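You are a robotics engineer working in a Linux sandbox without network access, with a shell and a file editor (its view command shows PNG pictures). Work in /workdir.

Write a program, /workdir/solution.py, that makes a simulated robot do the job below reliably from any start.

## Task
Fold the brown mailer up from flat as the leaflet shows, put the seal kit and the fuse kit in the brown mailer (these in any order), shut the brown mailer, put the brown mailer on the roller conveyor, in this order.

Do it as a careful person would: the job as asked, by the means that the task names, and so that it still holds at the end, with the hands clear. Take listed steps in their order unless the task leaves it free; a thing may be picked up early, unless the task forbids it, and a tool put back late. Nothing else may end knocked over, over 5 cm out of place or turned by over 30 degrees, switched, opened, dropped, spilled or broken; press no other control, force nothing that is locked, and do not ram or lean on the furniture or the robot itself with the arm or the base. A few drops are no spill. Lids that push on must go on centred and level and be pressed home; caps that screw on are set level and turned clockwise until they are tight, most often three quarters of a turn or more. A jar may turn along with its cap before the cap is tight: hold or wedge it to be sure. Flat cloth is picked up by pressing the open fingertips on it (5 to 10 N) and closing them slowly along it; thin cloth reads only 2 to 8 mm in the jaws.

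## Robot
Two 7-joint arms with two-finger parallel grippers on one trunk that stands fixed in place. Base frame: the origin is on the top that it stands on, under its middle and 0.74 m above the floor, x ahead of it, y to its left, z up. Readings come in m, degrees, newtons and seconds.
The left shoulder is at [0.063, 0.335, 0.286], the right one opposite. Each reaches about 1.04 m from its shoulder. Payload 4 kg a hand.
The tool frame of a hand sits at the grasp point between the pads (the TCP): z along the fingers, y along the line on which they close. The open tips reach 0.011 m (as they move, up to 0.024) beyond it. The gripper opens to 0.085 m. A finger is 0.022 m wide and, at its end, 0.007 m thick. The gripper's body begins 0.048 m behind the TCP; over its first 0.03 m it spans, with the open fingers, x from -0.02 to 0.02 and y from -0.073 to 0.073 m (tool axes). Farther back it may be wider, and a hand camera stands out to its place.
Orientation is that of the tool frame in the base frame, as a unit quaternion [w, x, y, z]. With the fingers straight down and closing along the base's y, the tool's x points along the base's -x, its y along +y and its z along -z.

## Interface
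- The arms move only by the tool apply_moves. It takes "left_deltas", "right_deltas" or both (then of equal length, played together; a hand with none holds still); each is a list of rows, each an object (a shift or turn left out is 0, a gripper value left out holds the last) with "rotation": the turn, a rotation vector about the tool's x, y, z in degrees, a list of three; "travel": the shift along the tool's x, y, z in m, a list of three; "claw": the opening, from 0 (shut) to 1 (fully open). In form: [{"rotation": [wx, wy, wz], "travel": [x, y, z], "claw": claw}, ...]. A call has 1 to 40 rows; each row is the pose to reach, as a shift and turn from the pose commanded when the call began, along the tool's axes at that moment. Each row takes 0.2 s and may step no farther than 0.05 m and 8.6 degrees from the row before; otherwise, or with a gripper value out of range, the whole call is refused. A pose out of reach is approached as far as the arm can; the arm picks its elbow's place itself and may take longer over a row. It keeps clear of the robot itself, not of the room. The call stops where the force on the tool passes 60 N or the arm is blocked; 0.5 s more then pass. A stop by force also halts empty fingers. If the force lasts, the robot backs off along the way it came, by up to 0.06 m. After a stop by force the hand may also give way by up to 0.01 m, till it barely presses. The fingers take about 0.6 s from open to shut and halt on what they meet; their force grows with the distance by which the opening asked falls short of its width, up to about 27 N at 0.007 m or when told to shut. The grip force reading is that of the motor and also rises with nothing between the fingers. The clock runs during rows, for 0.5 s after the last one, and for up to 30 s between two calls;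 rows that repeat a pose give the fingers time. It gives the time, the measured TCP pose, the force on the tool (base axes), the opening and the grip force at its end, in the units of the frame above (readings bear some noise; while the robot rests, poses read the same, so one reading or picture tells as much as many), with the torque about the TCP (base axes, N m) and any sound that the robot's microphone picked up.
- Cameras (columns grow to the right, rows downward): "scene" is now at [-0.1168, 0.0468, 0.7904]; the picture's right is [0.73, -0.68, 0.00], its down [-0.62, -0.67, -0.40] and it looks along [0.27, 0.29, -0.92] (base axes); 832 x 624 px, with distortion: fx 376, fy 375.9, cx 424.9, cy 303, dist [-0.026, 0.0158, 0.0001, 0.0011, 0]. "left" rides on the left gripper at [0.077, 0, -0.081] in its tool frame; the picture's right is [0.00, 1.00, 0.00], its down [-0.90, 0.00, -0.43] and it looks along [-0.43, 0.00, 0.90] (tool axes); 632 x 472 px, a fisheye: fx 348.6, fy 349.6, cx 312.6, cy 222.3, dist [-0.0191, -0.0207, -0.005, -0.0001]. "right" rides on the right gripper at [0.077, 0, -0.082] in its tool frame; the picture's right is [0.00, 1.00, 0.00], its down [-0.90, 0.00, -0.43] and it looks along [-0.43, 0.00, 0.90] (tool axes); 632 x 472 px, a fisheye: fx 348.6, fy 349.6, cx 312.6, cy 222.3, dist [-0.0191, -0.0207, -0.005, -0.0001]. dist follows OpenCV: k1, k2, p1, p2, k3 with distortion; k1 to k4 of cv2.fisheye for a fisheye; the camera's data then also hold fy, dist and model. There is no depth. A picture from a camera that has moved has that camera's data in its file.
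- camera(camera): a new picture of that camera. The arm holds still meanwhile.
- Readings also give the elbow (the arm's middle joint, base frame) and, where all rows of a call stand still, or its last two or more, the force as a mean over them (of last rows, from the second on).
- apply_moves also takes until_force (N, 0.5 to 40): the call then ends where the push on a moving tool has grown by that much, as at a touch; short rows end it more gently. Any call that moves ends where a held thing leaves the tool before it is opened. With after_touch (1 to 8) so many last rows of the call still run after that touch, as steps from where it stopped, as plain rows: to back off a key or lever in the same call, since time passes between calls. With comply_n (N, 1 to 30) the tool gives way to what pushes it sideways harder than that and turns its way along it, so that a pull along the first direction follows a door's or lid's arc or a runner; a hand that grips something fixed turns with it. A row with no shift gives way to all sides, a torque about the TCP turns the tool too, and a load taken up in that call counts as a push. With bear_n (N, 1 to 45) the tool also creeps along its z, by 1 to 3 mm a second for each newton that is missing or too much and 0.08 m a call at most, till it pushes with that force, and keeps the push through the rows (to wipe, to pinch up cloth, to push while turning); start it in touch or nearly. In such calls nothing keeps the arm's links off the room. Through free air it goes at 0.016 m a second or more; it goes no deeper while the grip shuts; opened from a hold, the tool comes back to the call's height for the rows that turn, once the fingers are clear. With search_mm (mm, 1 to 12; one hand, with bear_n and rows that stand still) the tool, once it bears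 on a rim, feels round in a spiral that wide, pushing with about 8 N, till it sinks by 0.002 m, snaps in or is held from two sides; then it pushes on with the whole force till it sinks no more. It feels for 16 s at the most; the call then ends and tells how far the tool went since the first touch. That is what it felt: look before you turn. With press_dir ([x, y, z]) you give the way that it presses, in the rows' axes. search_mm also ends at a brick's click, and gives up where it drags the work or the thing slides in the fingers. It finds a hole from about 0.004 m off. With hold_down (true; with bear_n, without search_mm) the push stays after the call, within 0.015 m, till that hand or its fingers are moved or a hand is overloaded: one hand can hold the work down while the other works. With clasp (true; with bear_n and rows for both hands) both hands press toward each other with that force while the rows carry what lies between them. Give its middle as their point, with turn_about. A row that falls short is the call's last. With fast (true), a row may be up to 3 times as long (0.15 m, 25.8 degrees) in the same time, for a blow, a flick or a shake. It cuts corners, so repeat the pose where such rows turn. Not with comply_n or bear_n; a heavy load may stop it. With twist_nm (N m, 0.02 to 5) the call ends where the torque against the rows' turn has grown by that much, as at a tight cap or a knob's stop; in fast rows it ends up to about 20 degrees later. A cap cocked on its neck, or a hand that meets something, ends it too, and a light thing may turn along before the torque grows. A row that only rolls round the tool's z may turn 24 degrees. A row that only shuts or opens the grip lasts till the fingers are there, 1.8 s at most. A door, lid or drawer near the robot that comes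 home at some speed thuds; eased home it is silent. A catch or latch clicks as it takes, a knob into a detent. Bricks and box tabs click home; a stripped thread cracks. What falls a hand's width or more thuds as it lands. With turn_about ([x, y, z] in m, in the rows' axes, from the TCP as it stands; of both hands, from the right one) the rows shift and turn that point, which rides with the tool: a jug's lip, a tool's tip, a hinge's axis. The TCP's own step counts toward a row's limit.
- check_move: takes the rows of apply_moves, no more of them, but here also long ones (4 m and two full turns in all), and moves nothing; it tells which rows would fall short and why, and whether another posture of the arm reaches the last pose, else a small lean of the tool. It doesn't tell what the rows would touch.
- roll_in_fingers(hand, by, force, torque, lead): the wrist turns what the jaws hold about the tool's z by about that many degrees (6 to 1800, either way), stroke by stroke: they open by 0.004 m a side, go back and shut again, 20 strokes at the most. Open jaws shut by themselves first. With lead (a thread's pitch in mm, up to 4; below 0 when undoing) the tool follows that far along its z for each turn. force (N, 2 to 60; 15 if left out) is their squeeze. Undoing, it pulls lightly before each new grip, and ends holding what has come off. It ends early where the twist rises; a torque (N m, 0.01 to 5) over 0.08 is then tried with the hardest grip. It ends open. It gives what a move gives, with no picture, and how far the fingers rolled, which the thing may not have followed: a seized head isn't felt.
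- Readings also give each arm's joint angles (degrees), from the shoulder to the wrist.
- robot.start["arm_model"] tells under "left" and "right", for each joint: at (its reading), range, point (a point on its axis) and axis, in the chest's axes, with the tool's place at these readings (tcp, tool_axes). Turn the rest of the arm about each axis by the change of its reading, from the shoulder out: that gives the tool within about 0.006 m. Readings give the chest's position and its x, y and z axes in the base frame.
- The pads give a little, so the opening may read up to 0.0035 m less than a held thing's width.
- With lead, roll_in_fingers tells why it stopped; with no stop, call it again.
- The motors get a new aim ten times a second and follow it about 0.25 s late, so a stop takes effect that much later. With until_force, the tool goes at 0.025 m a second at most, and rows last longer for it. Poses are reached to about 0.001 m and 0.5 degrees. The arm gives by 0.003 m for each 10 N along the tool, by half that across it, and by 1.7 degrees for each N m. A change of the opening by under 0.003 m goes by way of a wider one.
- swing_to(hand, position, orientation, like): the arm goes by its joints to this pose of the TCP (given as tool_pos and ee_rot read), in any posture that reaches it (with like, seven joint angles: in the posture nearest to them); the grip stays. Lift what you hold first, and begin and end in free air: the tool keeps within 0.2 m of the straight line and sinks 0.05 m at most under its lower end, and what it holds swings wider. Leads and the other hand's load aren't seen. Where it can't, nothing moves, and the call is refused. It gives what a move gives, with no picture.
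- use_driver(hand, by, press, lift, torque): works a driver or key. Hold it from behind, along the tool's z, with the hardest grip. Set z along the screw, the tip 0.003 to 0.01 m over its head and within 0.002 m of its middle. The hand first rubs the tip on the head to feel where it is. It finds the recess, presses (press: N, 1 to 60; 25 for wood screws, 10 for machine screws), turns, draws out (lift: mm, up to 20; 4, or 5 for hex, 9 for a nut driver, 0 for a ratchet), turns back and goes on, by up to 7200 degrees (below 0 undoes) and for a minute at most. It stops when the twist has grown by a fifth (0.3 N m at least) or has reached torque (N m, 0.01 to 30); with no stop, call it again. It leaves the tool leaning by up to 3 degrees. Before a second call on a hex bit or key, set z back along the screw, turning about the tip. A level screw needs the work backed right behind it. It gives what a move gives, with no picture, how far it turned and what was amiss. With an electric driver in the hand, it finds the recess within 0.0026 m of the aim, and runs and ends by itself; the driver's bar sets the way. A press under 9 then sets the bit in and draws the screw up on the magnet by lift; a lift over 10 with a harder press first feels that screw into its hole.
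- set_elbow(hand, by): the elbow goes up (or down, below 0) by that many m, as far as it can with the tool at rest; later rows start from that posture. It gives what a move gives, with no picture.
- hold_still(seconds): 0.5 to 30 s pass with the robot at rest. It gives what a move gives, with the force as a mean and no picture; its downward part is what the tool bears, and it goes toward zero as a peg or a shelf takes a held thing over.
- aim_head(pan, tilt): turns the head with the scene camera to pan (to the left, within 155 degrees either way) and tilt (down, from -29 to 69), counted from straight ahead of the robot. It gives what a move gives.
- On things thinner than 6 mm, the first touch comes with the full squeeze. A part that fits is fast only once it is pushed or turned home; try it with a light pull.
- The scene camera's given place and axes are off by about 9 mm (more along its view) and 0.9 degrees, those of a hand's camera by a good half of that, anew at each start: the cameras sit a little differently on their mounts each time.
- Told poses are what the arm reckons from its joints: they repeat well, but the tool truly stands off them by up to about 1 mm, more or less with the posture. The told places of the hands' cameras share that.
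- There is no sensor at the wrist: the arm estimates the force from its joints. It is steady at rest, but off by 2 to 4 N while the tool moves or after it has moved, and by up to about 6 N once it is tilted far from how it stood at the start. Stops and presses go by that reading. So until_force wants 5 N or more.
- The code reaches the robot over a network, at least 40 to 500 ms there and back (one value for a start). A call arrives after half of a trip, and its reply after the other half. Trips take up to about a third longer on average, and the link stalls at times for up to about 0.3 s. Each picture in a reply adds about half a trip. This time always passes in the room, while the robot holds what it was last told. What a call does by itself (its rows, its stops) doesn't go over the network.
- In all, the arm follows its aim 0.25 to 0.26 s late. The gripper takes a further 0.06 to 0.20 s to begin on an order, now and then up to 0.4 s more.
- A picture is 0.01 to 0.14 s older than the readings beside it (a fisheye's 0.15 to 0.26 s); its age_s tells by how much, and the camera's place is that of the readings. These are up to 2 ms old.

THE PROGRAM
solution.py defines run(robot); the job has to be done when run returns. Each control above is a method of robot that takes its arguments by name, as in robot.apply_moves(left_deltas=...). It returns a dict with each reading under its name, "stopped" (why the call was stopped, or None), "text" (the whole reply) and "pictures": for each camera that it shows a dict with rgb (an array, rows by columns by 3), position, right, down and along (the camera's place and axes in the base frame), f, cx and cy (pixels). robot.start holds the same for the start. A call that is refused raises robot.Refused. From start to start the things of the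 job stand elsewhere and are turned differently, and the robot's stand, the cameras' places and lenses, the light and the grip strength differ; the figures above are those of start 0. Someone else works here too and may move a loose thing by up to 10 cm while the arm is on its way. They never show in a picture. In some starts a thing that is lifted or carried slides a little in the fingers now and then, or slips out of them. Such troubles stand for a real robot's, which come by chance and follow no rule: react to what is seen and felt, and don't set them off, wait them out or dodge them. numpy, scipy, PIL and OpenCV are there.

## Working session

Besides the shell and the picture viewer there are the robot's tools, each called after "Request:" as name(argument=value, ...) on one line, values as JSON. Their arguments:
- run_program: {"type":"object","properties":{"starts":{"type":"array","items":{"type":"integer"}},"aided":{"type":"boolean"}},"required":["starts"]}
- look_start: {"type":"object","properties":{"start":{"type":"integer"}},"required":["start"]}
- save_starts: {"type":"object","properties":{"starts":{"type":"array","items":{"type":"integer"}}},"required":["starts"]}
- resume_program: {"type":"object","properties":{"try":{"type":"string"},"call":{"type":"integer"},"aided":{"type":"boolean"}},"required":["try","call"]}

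Start 0 reads:
time: 0.0
left_tool_pos: [0.4347, 0.4519, 0.2744]
left_ee_rot: [-0.001, -0.001, 1.0, 0.0]
left_force: [0.0, 0.0, 0.0]
left_torque: [0.0, 0.0, 0.0]
left_width: 0.0852
left_gripper_force: 0.0
left_joint angles: [32.6, 24.3, 72.6, 98.4, -23.9, 75.3, -135.2]
left_elbow: [0.2158, 0.2421, 0.6672]
right_tool_pos: [0.3745, 0.0354, 0.2854]
right_ee_rot: [0.0, 0.0, 1.0, 0.0]
right_force: [0.0, 0.0, 0.0]
right_torque: [0.0, 0.0, 0.0]
right_width: 0.0852
right_gripper_force: 0.1
right_joint angles: [49.8, 24.7, 1.1, 78.7, -0.5, 76.5, 131.3]
right_elbow: [0.1781, -0.199, 0.6681]
chest position: [-0.0001, -0.0001, 0.2857]
chest axes: [[1.0, 0.0, 0.0], [0.0, 1.0, 0.0], [0.0, 0.0, 1.0]]
head pan, tilt: [47.2, 66.6]
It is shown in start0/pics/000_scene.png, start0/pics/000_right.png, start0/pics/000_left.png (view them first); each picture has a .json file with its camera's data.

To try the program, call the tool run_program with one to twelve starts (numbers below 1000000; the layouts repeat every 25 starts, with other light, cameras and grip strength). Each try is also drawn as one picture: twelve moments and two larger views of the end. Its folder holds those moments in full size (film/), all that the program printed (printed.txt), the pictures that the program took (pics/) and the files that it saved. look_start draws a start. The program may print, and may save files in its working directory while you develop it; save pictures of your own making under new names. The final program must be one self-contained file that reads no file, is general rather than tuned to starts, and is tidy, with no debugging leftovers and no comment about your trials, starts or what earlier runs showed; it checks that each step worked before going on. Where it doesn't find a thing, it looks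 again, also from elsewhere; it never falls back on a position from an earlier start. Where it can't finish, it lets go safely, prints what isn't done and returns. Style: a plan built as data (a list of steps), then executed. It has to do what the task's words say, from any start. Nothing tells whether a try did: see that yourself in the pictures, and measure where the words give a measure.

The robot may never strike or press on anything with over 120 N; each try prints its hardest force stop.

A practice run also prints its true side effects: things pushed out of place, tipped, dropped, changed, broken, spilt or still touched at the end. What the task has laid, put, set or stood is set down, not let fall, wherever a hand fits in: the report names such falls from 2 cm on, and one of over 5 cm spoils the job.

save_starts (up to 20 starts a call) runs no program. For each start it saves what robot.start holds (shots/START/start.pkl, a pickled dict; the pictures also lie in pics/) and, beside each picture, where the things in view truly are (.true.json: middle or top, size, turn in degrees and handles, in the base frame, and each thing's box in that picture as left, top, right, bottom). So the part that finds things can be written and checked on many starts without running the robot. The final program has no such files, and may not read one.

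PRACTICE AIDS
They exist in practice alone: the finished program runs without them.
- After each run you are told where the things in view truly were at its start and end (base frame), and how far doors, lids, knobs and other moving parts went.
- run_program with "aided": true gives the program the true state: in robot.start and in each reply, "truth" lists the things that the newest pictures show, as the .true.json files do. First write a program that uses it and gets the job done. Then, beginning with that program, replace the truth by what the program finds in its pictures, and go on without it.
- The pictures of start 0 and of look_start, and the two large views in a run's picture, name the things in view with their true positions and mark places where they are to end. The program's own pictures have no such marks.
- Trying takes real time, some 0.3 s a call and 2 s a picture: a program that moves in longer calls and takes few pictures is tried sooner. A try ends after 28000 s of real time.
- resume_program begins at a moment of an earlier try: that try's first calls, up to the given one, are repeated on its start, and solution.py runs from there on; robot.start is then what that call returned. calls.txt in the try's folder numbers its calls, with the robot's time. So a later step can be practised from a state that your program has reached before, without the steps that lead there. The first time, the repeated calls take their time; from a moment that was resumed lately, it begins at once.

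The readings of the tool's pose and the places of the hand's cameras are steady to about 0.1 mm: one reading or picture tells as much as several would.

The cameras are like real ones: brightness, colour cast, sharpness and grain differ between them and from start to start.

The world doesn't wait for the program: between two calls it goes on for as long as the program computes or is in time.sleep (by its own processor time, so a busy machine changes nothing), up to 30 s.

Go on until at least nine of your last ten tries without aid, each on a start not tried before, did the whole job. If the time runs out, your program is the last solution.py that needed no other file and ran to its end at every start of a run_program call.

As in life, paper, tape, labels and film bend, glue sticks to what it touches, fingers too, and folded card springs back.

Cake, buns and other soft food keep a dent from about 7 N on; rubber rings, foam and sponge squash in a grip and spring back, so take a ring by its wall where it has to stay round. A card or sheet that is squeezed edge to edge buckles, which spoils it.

```bash
cd /workdir; ls -laR . | head -50; cat start0/pics/*.json; nproc; python3 -c "import cv2, scipy, numpy; print(cv2.__version__, scipy.__version__, numpy.__version__)"
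```

```text
.:
total 16
drwxr-xr-x  4 agent agent 4096 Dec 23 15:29 .
drwxr-xr-x 22 root  root  4096 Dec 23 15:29 ..
drwxr-xr-x  2 agent agent 4096 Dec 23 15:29 pics
drwxr-xr-x  3 agent agent 4096 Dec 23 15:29 start0

./pics:
total 8
drwxr-xr-x 2 agent agent 4096 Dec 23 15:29 .
drwxr-xr-x 4 agent agent 4096 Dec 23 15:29 ..

./start0:
total 12
drwxr-xr-x 3 agent agent 4096 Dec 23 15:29 .
drwxr-xr-x 4 agent agent 4096 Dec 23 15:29 ..
drwxr-xr-x 2 agent agent 4096 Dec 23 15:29 pics

./start0/pics:
total 1564
drwxr-xr-x 2 agent agent   4096 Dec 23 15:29 .
drwxr-xr-x 3 agent agent   4096 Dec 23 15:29 ..
-rw-r--r-- 1 agent agent    271 Jan  1  1970 000_left.json
-rw-r--r-- 1 agent agent 376271 Jan  1  1970 000_left.png
-rw-r--r-- 1 agent agent    271 Jan  1  1970 000_right.json
-rw-r--r-- 1 agent agent 382429 Jan  1  1970 000_right.png
-rw-r--r-- 1 agent agent    273 Jan  1  1970 000_scene.json
-rw-r--r-- 1 agent agent 815347 Jan  1  1970 000_scene.png
{"position": [0.358, 0.4519, 0.3561], "right": [-0.003, 1.0, 0.0006], "down": [0.9029, 0.0024, 0.4299], "along": [0.4299, 0.0018, -0.9029], "f": 348.6, "cx": 312.6, "cy": 222.3, "fy": 349.6, "dist": [-0.0191, -0.0207, -0.005, -0.0001], "model": "fisheye", "age_s": 0.229}{"position": [0.298, 0.0355, 0.3669], "right": [-0.0005, 1.0, 0.0009], "down": [0.9022, 0.0001, 0.4311], "along": [0.4311, 0.001, -0.9022], "f": 348.6, "cx": 312.6, "cy": 222.3, "fy": 349.6, "dist": [-0.0191, -0.0207, -0.005, -0.0001], "model": "fisheye", "age_s": 0.223}{"position": [-0.1168, 0.0468, 0.7904], "right": [0.7341, -0.679, 0.0], "down": [-0.6234, -0.674, -0.3964], "along": [0.2692, 0.291, -0.9181], "f": 376.0, "cx": 424.9, "cy": 303.0, "fy": 375.9, "dist": [-0.026, 0.0158, 0.0001, 0.0011, 0], "model": "radial", "age_s": 0.049}2
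4.12.0 1.16.1 2.3.5
```

View /workdir/start0/pics/000_scene.png

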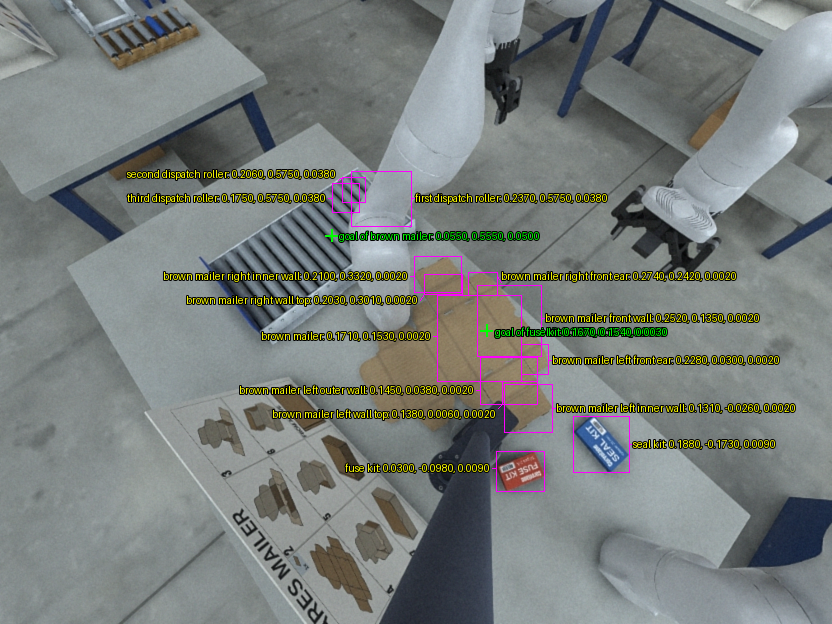

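View /workdir/start0/pics/000_right.png

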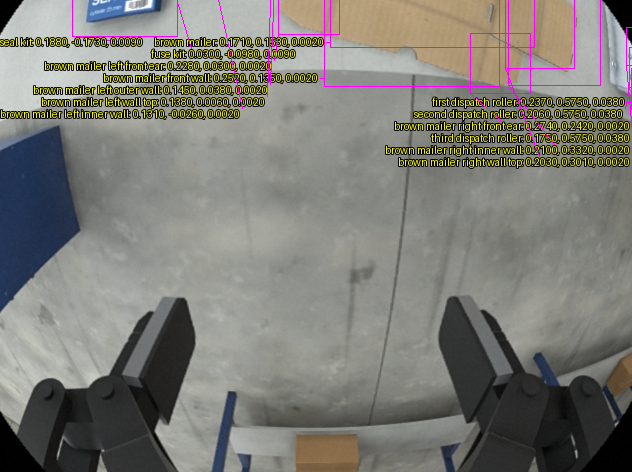

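View /workdir/start0/pics/000_left.png

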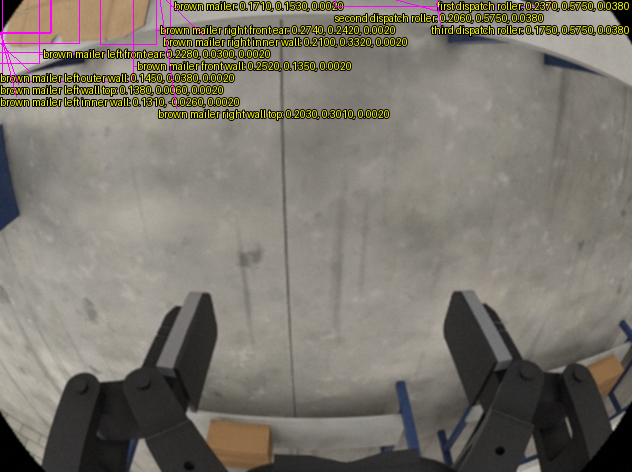

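Request:
save_starts(starts=[0,1,2,3,4,5,6,7,8,9,10,11,12,13,14,15,16,17,18,19])

```text
shots/0: start.pkl, pics/000_scene.true.json, pics/000_right.true.json, pics/000_left.true.json
shots/1: start.pkl, pics/000_scene.true.json, pics/000_right.true.json, pics/000_left.true.json
shots/2: start.pkl, pics/000_scene.true.json, pics/000_right.true.json, pics/000_left.true.json
shots/3: start.pkl, pics/000_scene.true.json, pics/000_right.true.json, pics/000_left.true.json
shots/4: start.pkl, pics/000_scene.true.json, pics/000_right.true.json, pics/000_left.true.json
shots/5: start.pkl, pics/000_scene.true.json, pics/000_right.true.json, pics/000_left.true.json
shots/6: start.pkl, pics/000_scene.true.json, pics/000_right.true.json, pics/000_left.true.json
shots/7: start.pkl, pics/000_scene.true.json, pics/000_right.true.json, pics/000_left.true.json
shots/8: start.pkl, pics/000_scene.true.json, pics/000_right.true.json, pics/000_left.true.json
shots/9: start.pkl, pics/000_scene.true.json, pics/000_right.true.json, pics/000_left.true.json
shots/10: start.pkl, pics/000_scene.true.json, pics/000_right.true.json, pics/000_left.true.json
shots/11: start.pkl, pics/000_scene.true.json, pics/000_right.true.json, pics/000_left.true.json
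shots/12: start.pkl, pics/000_scene.true.json, pics/000_right.true.json, pics/000_left.true.json
shots/13: start.pkl, pics/000_scene.true.json, pics/000_right.true.json, pics/000_left.true.json
shots/14: start.pkl, pics/000_scene.true.json, pics/000_right.true.json, pics/000_left.true.json
shots/15: start.pkl, pics/000_scene.true.json, pics/000_right.true.json, pics/000_left.true.json
shots/16: start.pkl, pics/000_scene.true.json, pics/000_right.true.json, pics/000_left.true.json
shots/17: start.pkl, pics/000_scene.true.json, pics/000_right.true.json, pics/000_left.true.json
shots/18: start.pkl, pics/000_scene.true.json, pics/000_right.true.json, pics/000_left.true.json
shots/19: start.pkl, pics/000_scene.true.json, pics/000_right.true.json, pics/000_left.true.json
```

Request:
save_starts(starts=[20,21,22,23,24])

```text
shots/20: start.pkl, pics/000_scene.true.json, pics/000_right.true.json, pics/000_left.true.json
shots/21: start.pkl, pics/000_scene.true.json, pics/000_right.true.json, pics/000_left.true.json
shots/22: start.pkl, pics/000_scene.true.json, pics/000_right.true.json, pics/000_left.true.json
shots/23: start.pkl, pics/000_scene.true.json, pics/000_right.true.json, pics/000_left.true.json
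shots/24: start.pkl, pics/000_scene.true.json, pics/000_right.true.json, pics/000_left.true.json
```

```bash
cd /workdir; cat shots/0/pics/000_scene.true.json | python3 -m json.tool --compact | sed 's/},{/},\n{/g'; python3 -c "
import pickle
s=pickle.load(open('shots/0/start.pkl','rb'))
for k,v in s.items():
    if k=='pictures':
        for c,p in v.items(): print(c,{a:(b if a!='rgb' else b.shape) for a,b in p.items()})
    else: print(k,':',v)
"
```

```text
{"time_s":0.0,"things":[{"name":"brown mailer","centre":[0.171,0.153,0.002],"size":[0.176,0.108,0.003],"yaw":78.0,"tilt":0,"foot_top_z":[0.0,0.003],"box":[437,295,521,381]},
{"name":"seal kit","centre":[0.188,-0.173,0.009],"size":[0.095,0.052,0.017],"yaw":84.0,"tilt":0,"foot_top_z":[0.0,0.017],"box":[573,416,629,472]},
{"name":"brown mailer inside","top":[0.167,0.154,0.003],"size":[0.132,0.081],"yaw":78.0},
{"name":"fuse kit","centre":[0.03,-0.098,0.009],"size":[0.08,0.046,0.017],"yaw":157.0,"tilt":0,"foot_top_z":[0.0,0.017],"box":[496,451,544,491]},
{"name":"roller conveyor","top":[0.035,0.575,0.05],"size":[0.216,0.43],"yaw":90.0},
{"name":"brown mailer left front ear","centre":[0.228,0.03,0.002],"handles":[[0.22,0.013,0.002]],"moves":"turns","axis":[-0.98,0.21,0.0],"pivot":[0.235,0.052,0.002],"now":-0.0,"shut_open":[90.0,0.0],"box":[521,344,548,374]},
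{"name":"brown mailer front wall","centre":[0.252,0.135,0.002],"moves":"turns","axis":[-0.21,-0.98,0.0],"pivot":[0.223,0.142,0.002],"now":0.0,"shut_open":[90.0,0.0],"box":[477,285,541,356]},
{"name":"first dispatch roller","centre":[0.237,0.575,0.038],"moves":"turns","axis":[0.0,-1.0,0.0],"pivot":[0.237,0.575,0.038],"now":0.0,"shut_open":[0.0,360.0],"box":[351,171,411,226]},
{"name":"second dispatch roller","centre":[0.206,0.575,0.038],"moves":"turns","axis":[0.0,-1.0,0.0],"pivot":[0.206,0.575,0.038],"now":0.0,"shut_open":[0.0,360.0],"box":[342,177,365,202]},
{"name":"brown mailer left outer wall","centre":[0.145,0.038,0.002],"moves":"turns","axis":[-0.98,0.21,0.0],"pivot":[0.152,0.067,0.002],"now":-0.0,"shut_open":[90.0,0.0],"box":[480,357,537,404]},
{"name":"brown mailer right front ear","centre":[0.274,0.242,0.002],"handles":[[0.274,0.26,0.002]],"moves":"turns","axis":[0.98,-0.21,0.0],"pivot":[0.271,0.218,0.002],"now":-0.0,"shut_open":[90.0,0.0],"box":[468,272,497,295]},
{"name":"brown mailer left wall top","centre":[0.138,0.006,0.002],"moves":"turns","axis":[-0.98,0.21,0.0],"pivot":[0.139,0.009,0.002],"now":0.0,"shut_open":[90.0,0.0],"box":[502,381,537,404]},
{"name":"third dispatch roller","centre":[0.175,0.575,0.038],"moves":"turns","axis":[0.0,-1.0,0.0],"pivot":[0.175,0.575,0.038],"now":0.0,"shut_open":[0.0,360.0],"box":[332,183,359,212]},
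{"name":"brown mailer right inner wall","centre":[0.21,0.332,0.002],"handles":[[0.215,0.353,0.002]],"moves":"turns","axis":[0.98,-0.21,0.0],"pivot":[0.204,0.304,0.002],"now":0.0,"shut_open":[90.0,0.0],"box":[414,256,461,292]},
{"name":"brown mailer left inner wall","centre":[0.131,-0.026,0.002],"handles":[[0.127,-0.046,0.002]],"moves":"turns","axis":[-0.98,0.21,0.0],"pivot":[0.138,0.003,0.002],"now":0.0,"shut_open":[90.0,0.0],"box":[504,384,552,432]},
{"name":"brown mailer right wall top","centre":[0.203,0.301,0.002],"moves":"turns","axis":[0.98,-0.21,0.0],"pivot":[0.202,0.297,0.002],"now":0.0,"shut_open":[90.0,0.0],"box":[424,274,462,294]}]}
stopped : None
text : time: 0.0
left_tool_pos: [0.4347, 0.4519, 0.2744]
left_ee_rot: [-0.001, -0.001, 1.0, 0.0]
left_force: [0.0, 0.0, 0.0]
left_torque: [0.0, 0.0, 0.0]
left_width: 0.0852
left_gripper_force: 0.0
left_joint angles: [32.6, 24.3, 72.6, 98.4, -23.9, 75.3, -135.2]
left_elbow: [0.2158, 0.2421, 0.6672]
right_tool_pos: [0.3745, 0.0354, 0.2854]
right_ee_rot: [0.0, 0.0, 1.0, 0.0]
right_force: [0.0, 0.0, 0.0]
right_torque: [0.0, 0.0, 0.0]
right_width: 0.0852
right_gripper_force: 0.1
right_joint angles: [49.8, 24.7, 1.1, 78.7, -0.5, 76.5, 131.3]
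right_elbow: [0.1781, -0.199, 0.6681]
chest position: [-0.0001, -0.0001, 0.2857]
chest axes: [[1.0, 0.0, 0.0], [0.0, 1.0, 0.0], [0.0, 0.0, 1.0]]
head pan, tilt: [47.2, 66.6]
time : 0.0
left_tool_pos : [0.4347, 0.4519, 0.2744]
left_ee_rot : [-0.001, -0.001, 1.0, 0.0]
left_force : [0.0, 0.0, 0.0]
left_torque : [0.0, 0.0, 0.0]
left_width : 0.0852
left_gripper_force : 0.0
left_joint angles : [32.6, 24.3, 72.6, 98.4, -23.9, 75.3, -135.2]
left_elbow : [0.2158, 0.2421, 0.6672]
right_tool_pos : [0.3745, 0.0354, 0.2854]
right_ee_rot : [0.0, 0.0, 1.0, 0.0]
right_force : [0.0, 0.0, 0.0]
right_torque : [0.0, 0.0, 0.0]
right_width : 0.0852
right_gripper_force : 0.1
right_joint angles : [49.8, 24.7, 1.1, 78.7, -0.5, 76.5, 131.3]
right_elbow : [0.1781, -0.199, 0.6681]
chest position : [-0.0001, -0.0001, 0.2857]
chest axes : [[1.0, 0.0, 0.0], [0.0, 1.0, 0.0], [0.0, 0.0, 1.0]]
head pan, tilt : [47.2, 66.6]
scene {'position': array([-0.1168,  0.0468,  0.7904]), 'right': array([ 0.7341, -0.679 ,  0.    ]), 'down': array([-0.6234, -0.674 , -0.3964]), 'along': array([ 0.2692,  0.291 , -0.9181]), 'f': 376.0, 'cx': 424.9, 'cy': 303.0, 'fy': 375.9, 'dist': array([-0.026 ,  0.0158,  0.0001,  0.0011,  0.    ]), 'model': 'radial', 'age_s': 0.049, 'rgb': (624, 832, 3)}
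right {'position': array([0.298 , 0.0355, 0.3669]), 'right': array([-5.e-04,  1.e+00,  9.e-04]), 'down': array([9.022e-01, 1.000e-04, 4.311e-01]), 'along': array([ 0.4311,  0.001 , -0.9022]), 'f': 348.6, 'cx': 312.6, 'cy': 222.3, 'fy': 349.6, 'dist': array([-0.0191, -0.0207, -0.005 , -0.0001]), 'model': 'fisheye', 'age_s': 0.223, 'rgb': (472, 632, 3)}
left {'position': array([0.358 , 0.4519, 0.3561]), 'right': array([-3.e-03,  1.e+00,  6.e-04]), 'down': array([0.9029, 0.0024, 0.4299]), 'along': array([ 0.4299,  0.0018, -0.9029]), 'f': 348.6, 'cx': 312.6, 'cy': 222.3, 'fy': 349.6, 'dist': array([-0.0191, -0.0207, -0.005 , -0.0001]), 'model': 'fisheye', 'age_s': 0.229, 'rgb': (472, 632, 3)}
arm_model : {'left': {'at': [32.55, 24.29, 72.56, 98.39, -23.87, 75.26, -135.24], 'range': [[-175.0, 175.0], [-126.0, 126.0], [-175.0, 175.0], [2.0, 145.0], [-175.0, 175.0], [-117.0, 117.0], [-175.0, 175.0]], 'point': [[0.06, 0.33, -0.1283], [0.0629, 0.3345, 0.0], [0.1393, 0.2933, 0.1918], [0.2159, 0.2422, 0.381], [0.3623, 0.3798, 0.3254], [0.435, 0.452, 0.2984], [0.4349, 0.4519, 0.1309]], 'axis': [[0.0, 0.0, -1.0], [0.5381, 0.8429, 0.0], [0.3467, -0.2213, 0.9115], [-0.5717, 0.7205, 0.3924], [0.685, 0.6824, -0.255], [-0.7055, 0.7087, 0.0012], [-0.0013, 0.0004, -1.0]], 'slides': [False, False, False, False, False, False, False], 'tcp': [0.4347, 0.452, -0.0111], 'tool_axes': [[-1.0, -0.002, 0.0013], [-0.002, 1.0, 0.0004], [-0.0013, 0.0004, -1.0]]}, 'right': {'at': [49.81, 24.73, 1.13, 78.72, -0.49, 76.51, 131.3], 'range': [[-175.0, 175.0], [-126.0, 126.0], [-175.0, 175.0], [2.0, 145.0], [-175.0, 175.0], [-117.0, 117.0], [-175.0, 175.0]], 'point': [[0.06, -0.33, -0.1283], [0.0641, -0.3335, 0.0], [0.1258, -0.2703, 0.1911], [0.1778, -0.1989, 0.3821], [0.3069, -0.0425, 0.3336], [0.3748, 0.035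, 0.309], [0.3747, 0.0352, 0.1415]], 'axis': [[0.0, 0.0, 1.0], [-0.7639, 0.6453, 0.0], [-0.27, -0.3196, -0.9083], [-0.7522, 0.6589, -0.0082], [-0.6423, -0.7303, 0.2326], [-0.7509, 0.6604, 0.0001], [-0.0004, -0.0006, 1.0]], 'slides': [False, False, False, False, False, False, False], 'tcp': [0.3747, 0.0353, -0.0005], 'tool_axes': [[-1.0, 0.0006, -0.0004], [0.0006, 1.0, 0.0006], [0.0004, 0.0006, -1.0]]}}
```

View /workdir/shots/0/pics/000_scene.png

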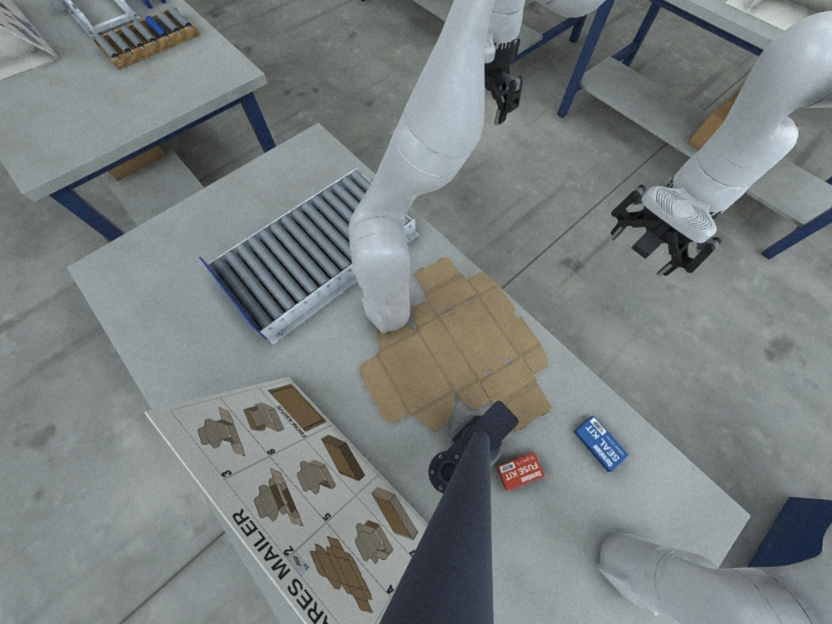

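```bash
cd /workdir; mkdir -p w; python3 -c "
from PIL import Image
for k in range(0,25,6):
    ims=[Image.open(f'shots/{i}/pics/000_scene.png') for i in range(k,min(k+6,25))]
    W=Image.new('RGB',(832*3*3//4,624*2*3//4))
    for j,im in enumerate(ims): W.paste(im.resize((624,468)),((j%3)*624,(j//3)*468))
    W.save(f'w/sheet{k//6}.png')
im=Image.open('shots/0/pics/000_scene.png').crop((130,360,450,624)).rotate(125,expand=True,resample=Image.BICUBIC); im.resize((im.width*3,im.height*3),Image.LANCZOS).save('w/leaf.png')
"
python3 -c "
import json,pickle
for i in range(25):
    t=json.load(open(f'shots/{i}/pics/000_scene.true.json'))['things']
    s=pickle.load(open(f'shots/{i}/start.pkl','rb'))
    d={x['name']:x for x in t}
    print(i,[(n[:6],d[n].get('centre',d[n].get('top')),d[n].get('size'),d[n].get('yaw')) for n in ['brown mailer','seal kit','fuse kit','roller conveyor'] if n in d])
    print('    ',s['left_tool_pos'],s['right_tool_pos'],s['chest position'],s['head pan, tilt'],s['pictures']['scene']['position'],[n for n in d if 'mailer' not in n and 'roller' not in n and 'kit' not in n])
"
```

```text
0 [('brown ', [0.171, 0.153, 0.002], [0.176, 0.108, 0.003], 78.0), ('seal k', [0.188, -0.173, 0.009], [0.095, 0.052, 0.017], 84.0), ('fuse k', [0.03, -0.098, 0.009], [0.08, 0.046, 0.017], 157.0), ('roller', [0.035, 0.575, 0.05], [0.216, 0.43], 90.0)]
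     [0.4347, 0.4519, 0.2744] [0.3745, 0.0354, 0.2854] [-0.0001, -0.0001, 0.2857] [47.2, 66.6] [-0.1168  0.0468  0.7904] []
1 [('brown ', [0.204, 0.208, 0.002], [0.176, 0.108, 0.003], 114.0), ('seal k', [0.238, -0.241, 0.009], [0.095, 0.052, 0.017], -17.0), ('fuse k', [0.256, -0.137, 0.009], [0.08, 0.046, 0.017], -140.0), ('roller', [0.085, 0.575, 0.05], [0.216, 0.43], 90.0)]
     [0.3955, 0.4867, 0.2884] [0.3757, 0.0224, 0.3201] [0.0001, 0.0001, 0.286] [31.3, 61.4] [-0.0986  0.0374  0.7951] []
2 [('brown ', [0.007, -0.169, 0.002], [0.176, 0.108, 0.003], -101.0), ('seal k', [0.086, 0.112, 0.009], [0.095, 0.052, 0.017], -26.0), ('fuse k', [0.235, 0.134, 0.009], [0.08, 0.046, 0.017], -106.0), ('roller', [0.165, -0.575, 0.05], [0.216, 0.43], -90.0)]
     [0.4533, -0.0777, 0.3119] [0.3928, -0.4887, 0.3112] [0.0001, 0.0001, 0.2859] [-32.7, 66.9] [-0.1068 -0.0342  0.79  ] ['leaflet']
3 [('brown ', [0.033, -0.165, 0.002], [0.176, 0.108, 0.003], -100.0), ('seal k', [0.016, 0.155, 0.009], [0.095, 0.052, 0.017], -8.0), ('fuse k', [0.182, 0.06, 0.009], [0.08, 0.046, 0.017], -37.0), ('roller', [0.165, -0.575, 0.05], [0.216, 0.43], -90.0)]
     [0.5432, -0.002, 0.3241] [0.4231, -0.5753, 0.2856] [-0.0, -0.0001, 0.2858] [-43.3, 68.2] [-0.1153 -0.0421  0.7886] ['leaflet']
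4 [('brown ', [0.209, 0.224, 0.002], [0.176, 0.108, 0.003], 89.0), ('seal k', [0.023, -0.112, 0.009], [0.095, 0.052, 0.017], 112.0), ('fuse k', [0.202, -0.207, 0.009], [0.08, 0.046, 0.017], 18.0), ('roller', [0.035, 0.575, 0.05], [0.216, 0.43], 90.0)]
     [0.3618, 0.5578, 0.3413] [0.3755, 0.0243, 0.2612] [-0.0, 0.0002, 0.2857] [32.1, 69.9] [-0.1102  0.0313  0.7869] []
5 [('brown ', [0.204, 0.269, 0.002], [0.176, 0.108, 0.003], 113.0), ('seal k', [0.245, -0.077, 0.009], [0.095, 0.052, 0.017], -50.0), ('fuse k', [0.086, -0.198, 0.009], [0.08, 0.046, 0.017], -12.0), ('roller', [0.085, 0.625, 0.05], [0.216, 0.43], 90.0)]
     [0.3671, 0.4007, 0.3317] [0.3735, 0.0464, 0.2387] [0.0001, -0.0001, 0.2858] [44.2, 67.7] [-0.1155  0.0433  0.7892] []
6 [('brown ', [0.276, 0.264, 0.002], [0.176, 0.108, 0.003], 89.0), ('seal k', [0.242, -0.097, 0.009], [0.095, 0.052, 0.017], -35.0), ('fuse k', [0.131, -0.151, 0.009], [0.08, 0.046, 0.017], -84.0), ('roller', [0.085, 0.625, 0.05], [0.216, 0.43], 90.0)]
     [0.3896, 0.4909, 0.3019] [0.3742, 0.0398, 0.2594] [-0.0001, -0.0, 0.2859] [44.7, 68.8] [-0.117   0.0425  0.7881] []
7 [('brown ', [0.227, 0.272, 0.002], [0.176, 0.108, 0.003], 55.0), ('seal k', [0.286, -0.132, 0.009], [0.095, 0.052, 0.017], -98.0), ('fuse k', [0.061, -0.151, 0.009], [0.08, 0.046, 0.017], -14.0), ('roller', [0.085, 0.625, 0.05], [0.216, 0.43], 90.0)]
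     [0.501, 0.5207, 0.25] [0.3712, 0.0626, 0.2974] [-0.0, -0.0001, 0.2858] [33.3, 63.4] [-0.103   0.0375  0.7941] []
8 [('brown ', [0.245, 0.203, 0.002], [0.176, 0.108, 0.003], 94.0), ('seal k', [0.252, -0.099, 0.009], [0.095, 0.052, 0.017], 68.0), ('fuse k', [0.114, -0.093, 0.009], [0.08, 0.046, 0.017], 96.0), ('roller', [0.085, 0.625, 0.05], [0.216, 0.43], 90.0)]
     [0.4551, 0.5633, 0.3131] [0.375, 0.0297, 0.3407] [-0.0002, 0.0, 0.2859] [51.1, 64.4] [-0.1179  0.0521  0.7929] []
9 [('brown ', [0.242, 0.232, 0.002], [0.176, 0.108, 0.003], 73.0), ('seal k', [0.103, -0.105, 0.009], [0.095, 0.052, 0.017], 1.0), ('fuse k', [0.281, -0.095, 0.009], [0.08, 0.046, 0.017], 59.0), ('roller', [0.085, 0.625, 0.05], [0.216, 0.43], 90.0)]
     [0.3611, 0.5305, 0.3414] [0.3739, 0.0483, 0.3252] [0.0001, 0.0003, 0.2859] [42.1, 68.1] [-0.1143  0.0413  0.7887] []
10 [('brown ', [0.22, 0.19, 0.002], [0.176, 0.108, 0.003], 128.0), ('seal k', [0.24, -0.12, 0.009], [0.095, 0.052, 0.017], -69.0), ('fuse k', [0.034, -0.141, 0.009], [0.08, 0.046, 0.017], 77.0), ('roller', [0.085, 0.625, 0.05], [0.216, 0.43], 90.0)]
     [0.4441, 0.6071, 0.2674] [0.3758, 0.0026, 0.2555] [-0.0001, -0.0002, 0.2857] [37.2, 67.5] [-0.1102  0.0378  0.7895] []
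11 [('brown ', [0.232, 0.229, 0.002], [0.176, 0.108, 0.003], 108.0), ('seal k', [0.24, -0.045, 0.009], [0.095, 0.052, 0.017], 115.0), ('fuse k', [0.107, -0.181, 0.009], [0.08, 0.046, 0.017], 89.0), ('roller', [0.085, 0.575, 0.05], [0.216, 0.43], 90.0)]
     [0.3898, 0.519, 0.3296] [0.3743, 0.0353, 0.2516] [0.0001, 0.0001, 0.2858] [32.0, 63.5] [-0.1022  0.0361  0.794 ] []
12 [('brown ', [0.085, 0.165, 0.002], [0.176, 0.108, 0.003], 122.0), ('seal k', [0.143, -0.224, 0.009], [0.095, 0.052, 0.017], 117.0), ('fuse k', [0.191, -0.096, 0.009], [0.08, 0.046, 0.017], 31.0), ('roller', [0.035, 0.575, 0.05], [0.216, 0.43], 90.0)]
     [0.4399, 0.6104, 0.2676] [0.3752, 0.0247, 0.3062] [-0.0002, -0.0, 0.2857] [33.4, 65.4] [-0.1053  0.0361  0.7917] []
13 [('brown ', [0.176, 0.229, 0.002], [0.176, 0.108, 0.003], 88.0), ('seal k', [0.203, -0.069, 0.009], [0.095, 0.052, 0.017], 6.0), ('fuse k', [0.102, -0.153, 0.009], [0.08, 0.046, 0.017], 15.0), ('roller', [0.035, 0.575, 0.05], [0.216, 0.43], 90.0)]
     [0.418, 0.6251, 0.2845] [0.3763, 0.0087, 0.2817] [0.0, -0.0, 0.286] [39.0, 68.8] [-0.113  0.038  0.788] []
14 [('brown ', [0.275, 0.244, 0.002], [0.176, 0.108, 0.003], 64.0), ('seal k', [0.335, -0.172, 0.009], [0.095, 0.052, 0.017], -89.0), ('fuse k', [0.171, -0.174, 0.009], [0.08, 0.046, 0.017], 75.0), ('roller', [0.135, 0.625, 0.05], [0.216, 0.43], 90.0)]
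     [0.3634, 0.5642, 0.3412] [0.3753, 0.0209, 0.2871] [-0.0001, -0.0, 0.2858] [27.1, 59.1] [-0.0939  0.0338  0.7994] []
15 [('brown ', [0.21, 0.275, 0.002], [0.176, 0.108, 0.003], 86.0), ('seal k', [0.186, -0.122, 0.009], [0.095, 0.052, 0.017], 11.0), ('fuse k', [-0.004, -0.131, 0.009], [0.08, 0.046, 0.017], 42.0), ('roller', [0.085, 0.625, 0.05], [0.216, 0.43], 90.0)]
     [0.4221, 0.623, 0.3021] [0.3717, 0.0595, 0.3336] [-0.0, 0.0, 0.2858] [38.4, 68.8] [-0.1123  0.0377  0.7873] []
16 [('brown ', [0.103, 0.162, 0.002], [0.176, 0.108, 0.003], 105.0), ('seal k', [0.231, -0.125, 0.009], [0.095, 0.052, 0.017], -150.0), ('fuse k', [0.046, -0.106, 0.009], [0.08, 0.046, 0.017], 3.0), ('roller', [0.035, 0.575, 0.05], [0.216, 0.43], 90.0)]
     [0.4927, 0.5585, 0.2896] [0.3737, 0.0417, 0.2835] [0.0001, -0.0, 0.2859] [36.5, 68.8] [-0.1114  0.036   0.7881] []
17 [('brown ', [0.121, 0.161, 0.002], [0.176, 0.108, 0.003], 63.0), ('seal k', [0.032, -0.175, 0.009], [0.095, 0.052, 0.017], 2.0), ('fuse k', [0.226, -0.005, 0.009], [0.08, 0.046, 0.017], -116.0), ('roller', [0.035, 0.575, 0.05], [0.216, 0.43], 90.0)]
     [0.4226, 0.5631, 0.2993] [0.376, 0.013, 0.246] [0.0001, 0.0001, 0.2856] [49.8, 68.1] [-0.1202  0.047   0.7888] []
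18 [('brown ', [0.192, 0.214, 0.002], [0.176, 0.108, 0.003], 104.0), ('seal k', [0.157, -0.125, 0.009], [0.095, 0.052, 0.017], -16.0), ('fuse k', [0.26, -0.08, 0.009], [0.08, 0.046, 0.017], -95.0), ('roller', [0.085, 0.625, 0.05], [0.216, 0.43], 90.0)]
     [0.3763, 0.466, 0.3243] [0.3742, 0.0358, 0.3373] [0.0, 0.0001, 0.2856] [36.5, 58.3] [-0.0994  0.0448  0.8005] []
19 [('brown ', [0.049, -0.164, 0.002], [0.176, 0.108, 0.003], -79.0), ('seal k', [-0.004, 0.151, 0.009], [0.095, 0.052, 0.017], 118.0), ('fuse k', [0.161, 0.064, 0.009], [0.08, 0.046, 0.017], 106.0), ('roller', [0.165, -0.575, 0.05], [0.216, 0.43], -90.0)]
     [0.3761, -0.0171, 0.2567] [0.3904, -0.5511, 0.3415] [-0.0001, -0.0002, 0.2856] [-31.3, 68.8] [-0.1083 -0.0315  0.788 ] ['leaflet']
20 [('brown ', [0.114, 0.156, 0.002], [0.176, 0.108, 0.003], 112.0), ('seal k', [0.174, -0.165, 0.009], [0.095, 0.052, 0.017], -53.0), ('fuse k', [0.012, -0.108, 0.009], [0.08, 0.046, 0.017], -163.0), ('roller', [-0.015, 0.575, 0.05], [0.216, 0.43], 90.0)]
     [0.4502, 0.6029, 0.2776] [0.3749, 0.0369, 0.3222] [0.0002, 0.0001, 0.2858] [47.1, 68.8] [-0.1188  0.0444  0.7881] []
21 [('brown ', [0.232, 0.156, 0.002], [0.176, 0.108, 0.003], 60.0), ('seal k', [0.171, -0.124, 0.009], [0.095, 0.052, 0.017], 174.0), ('fuse k', [0.259, -0.268, 0.009], [0.08, 0.046, 0.017], -109.0), ('roller', [0.135, 0.575, 0.05], [0.216, 0.43], 90.0)]
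     [0.4235, 0.463, 0.2846] [0.3764, 0.0036, 0.2611] [-0.0001, -0.0, 0.2858] [27.5, 62.9] [-0.0987  0.0319  0.7947] []
22 [('brown ', [0.217, 0.152, 0.002], [0.176, 0.108, 0.003], 112.0), ('seal k', [0.292, -0.174, 0.009], [0.095, 0.052, 0.017], -92.0), ('fuse k', [0.153, -0.103, 0.009], [0.08, 0.046, 0.017], -75.0), ('roller', [0.135, 0.575, 0.05], [0.216, 0.43], 90.0)]
     [0.3863, 0.5497, 0.3407] [0.373, 0.0504, 0.2687] [0.0001, 0.0, 0.286] [36.7, 63.2] [-0.1049  0.041   0.7943] []
23 [('brown ', [0.174, 0.169, 0.002], [0.176, 0.108, 0.003], 107.0), ('seal k', [0.184, -0.19, 0.009], [0.095, 0.052, 0.017], -121.0), ('fuse k', [0.026, -0.101, 0.009], [0.08, 0.046, 0.017], 22.0), ('roller', [0.035, 0.575, 0.05], [0.216, 0.43], 90.0)]
     [0.4765, 0.5308, 0.3383] [0.3738, 0.0389, 0.2767] [-0.0, -0.0001, 0.2857] [37.3, 68.8] [-0.1118  0.0366  0.788 ] []
24 [('brown ', [0.203, 0.161, 0.002], [0.176, 0.108, 0.003], 88.0), ('seal k', [0.16, -0.252, 0.009], [0.095, 0.052, 0.017], -121.0), ('fuse k', [0.084, -0.107, 0.009], [0.08, 0.046, 0.017], -111.0), ('roller', [0.035, 0.575, 0.05], [0.216, 0.43], 90.0)]
     [0.4632, 0.5334, 0.3294] [0.3753, 0.0246, 0.3289] [-0.0001, -0.0001, 0.2859] [30.0, 65.4] [-0.1032  0.0327  0.7917] []
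```

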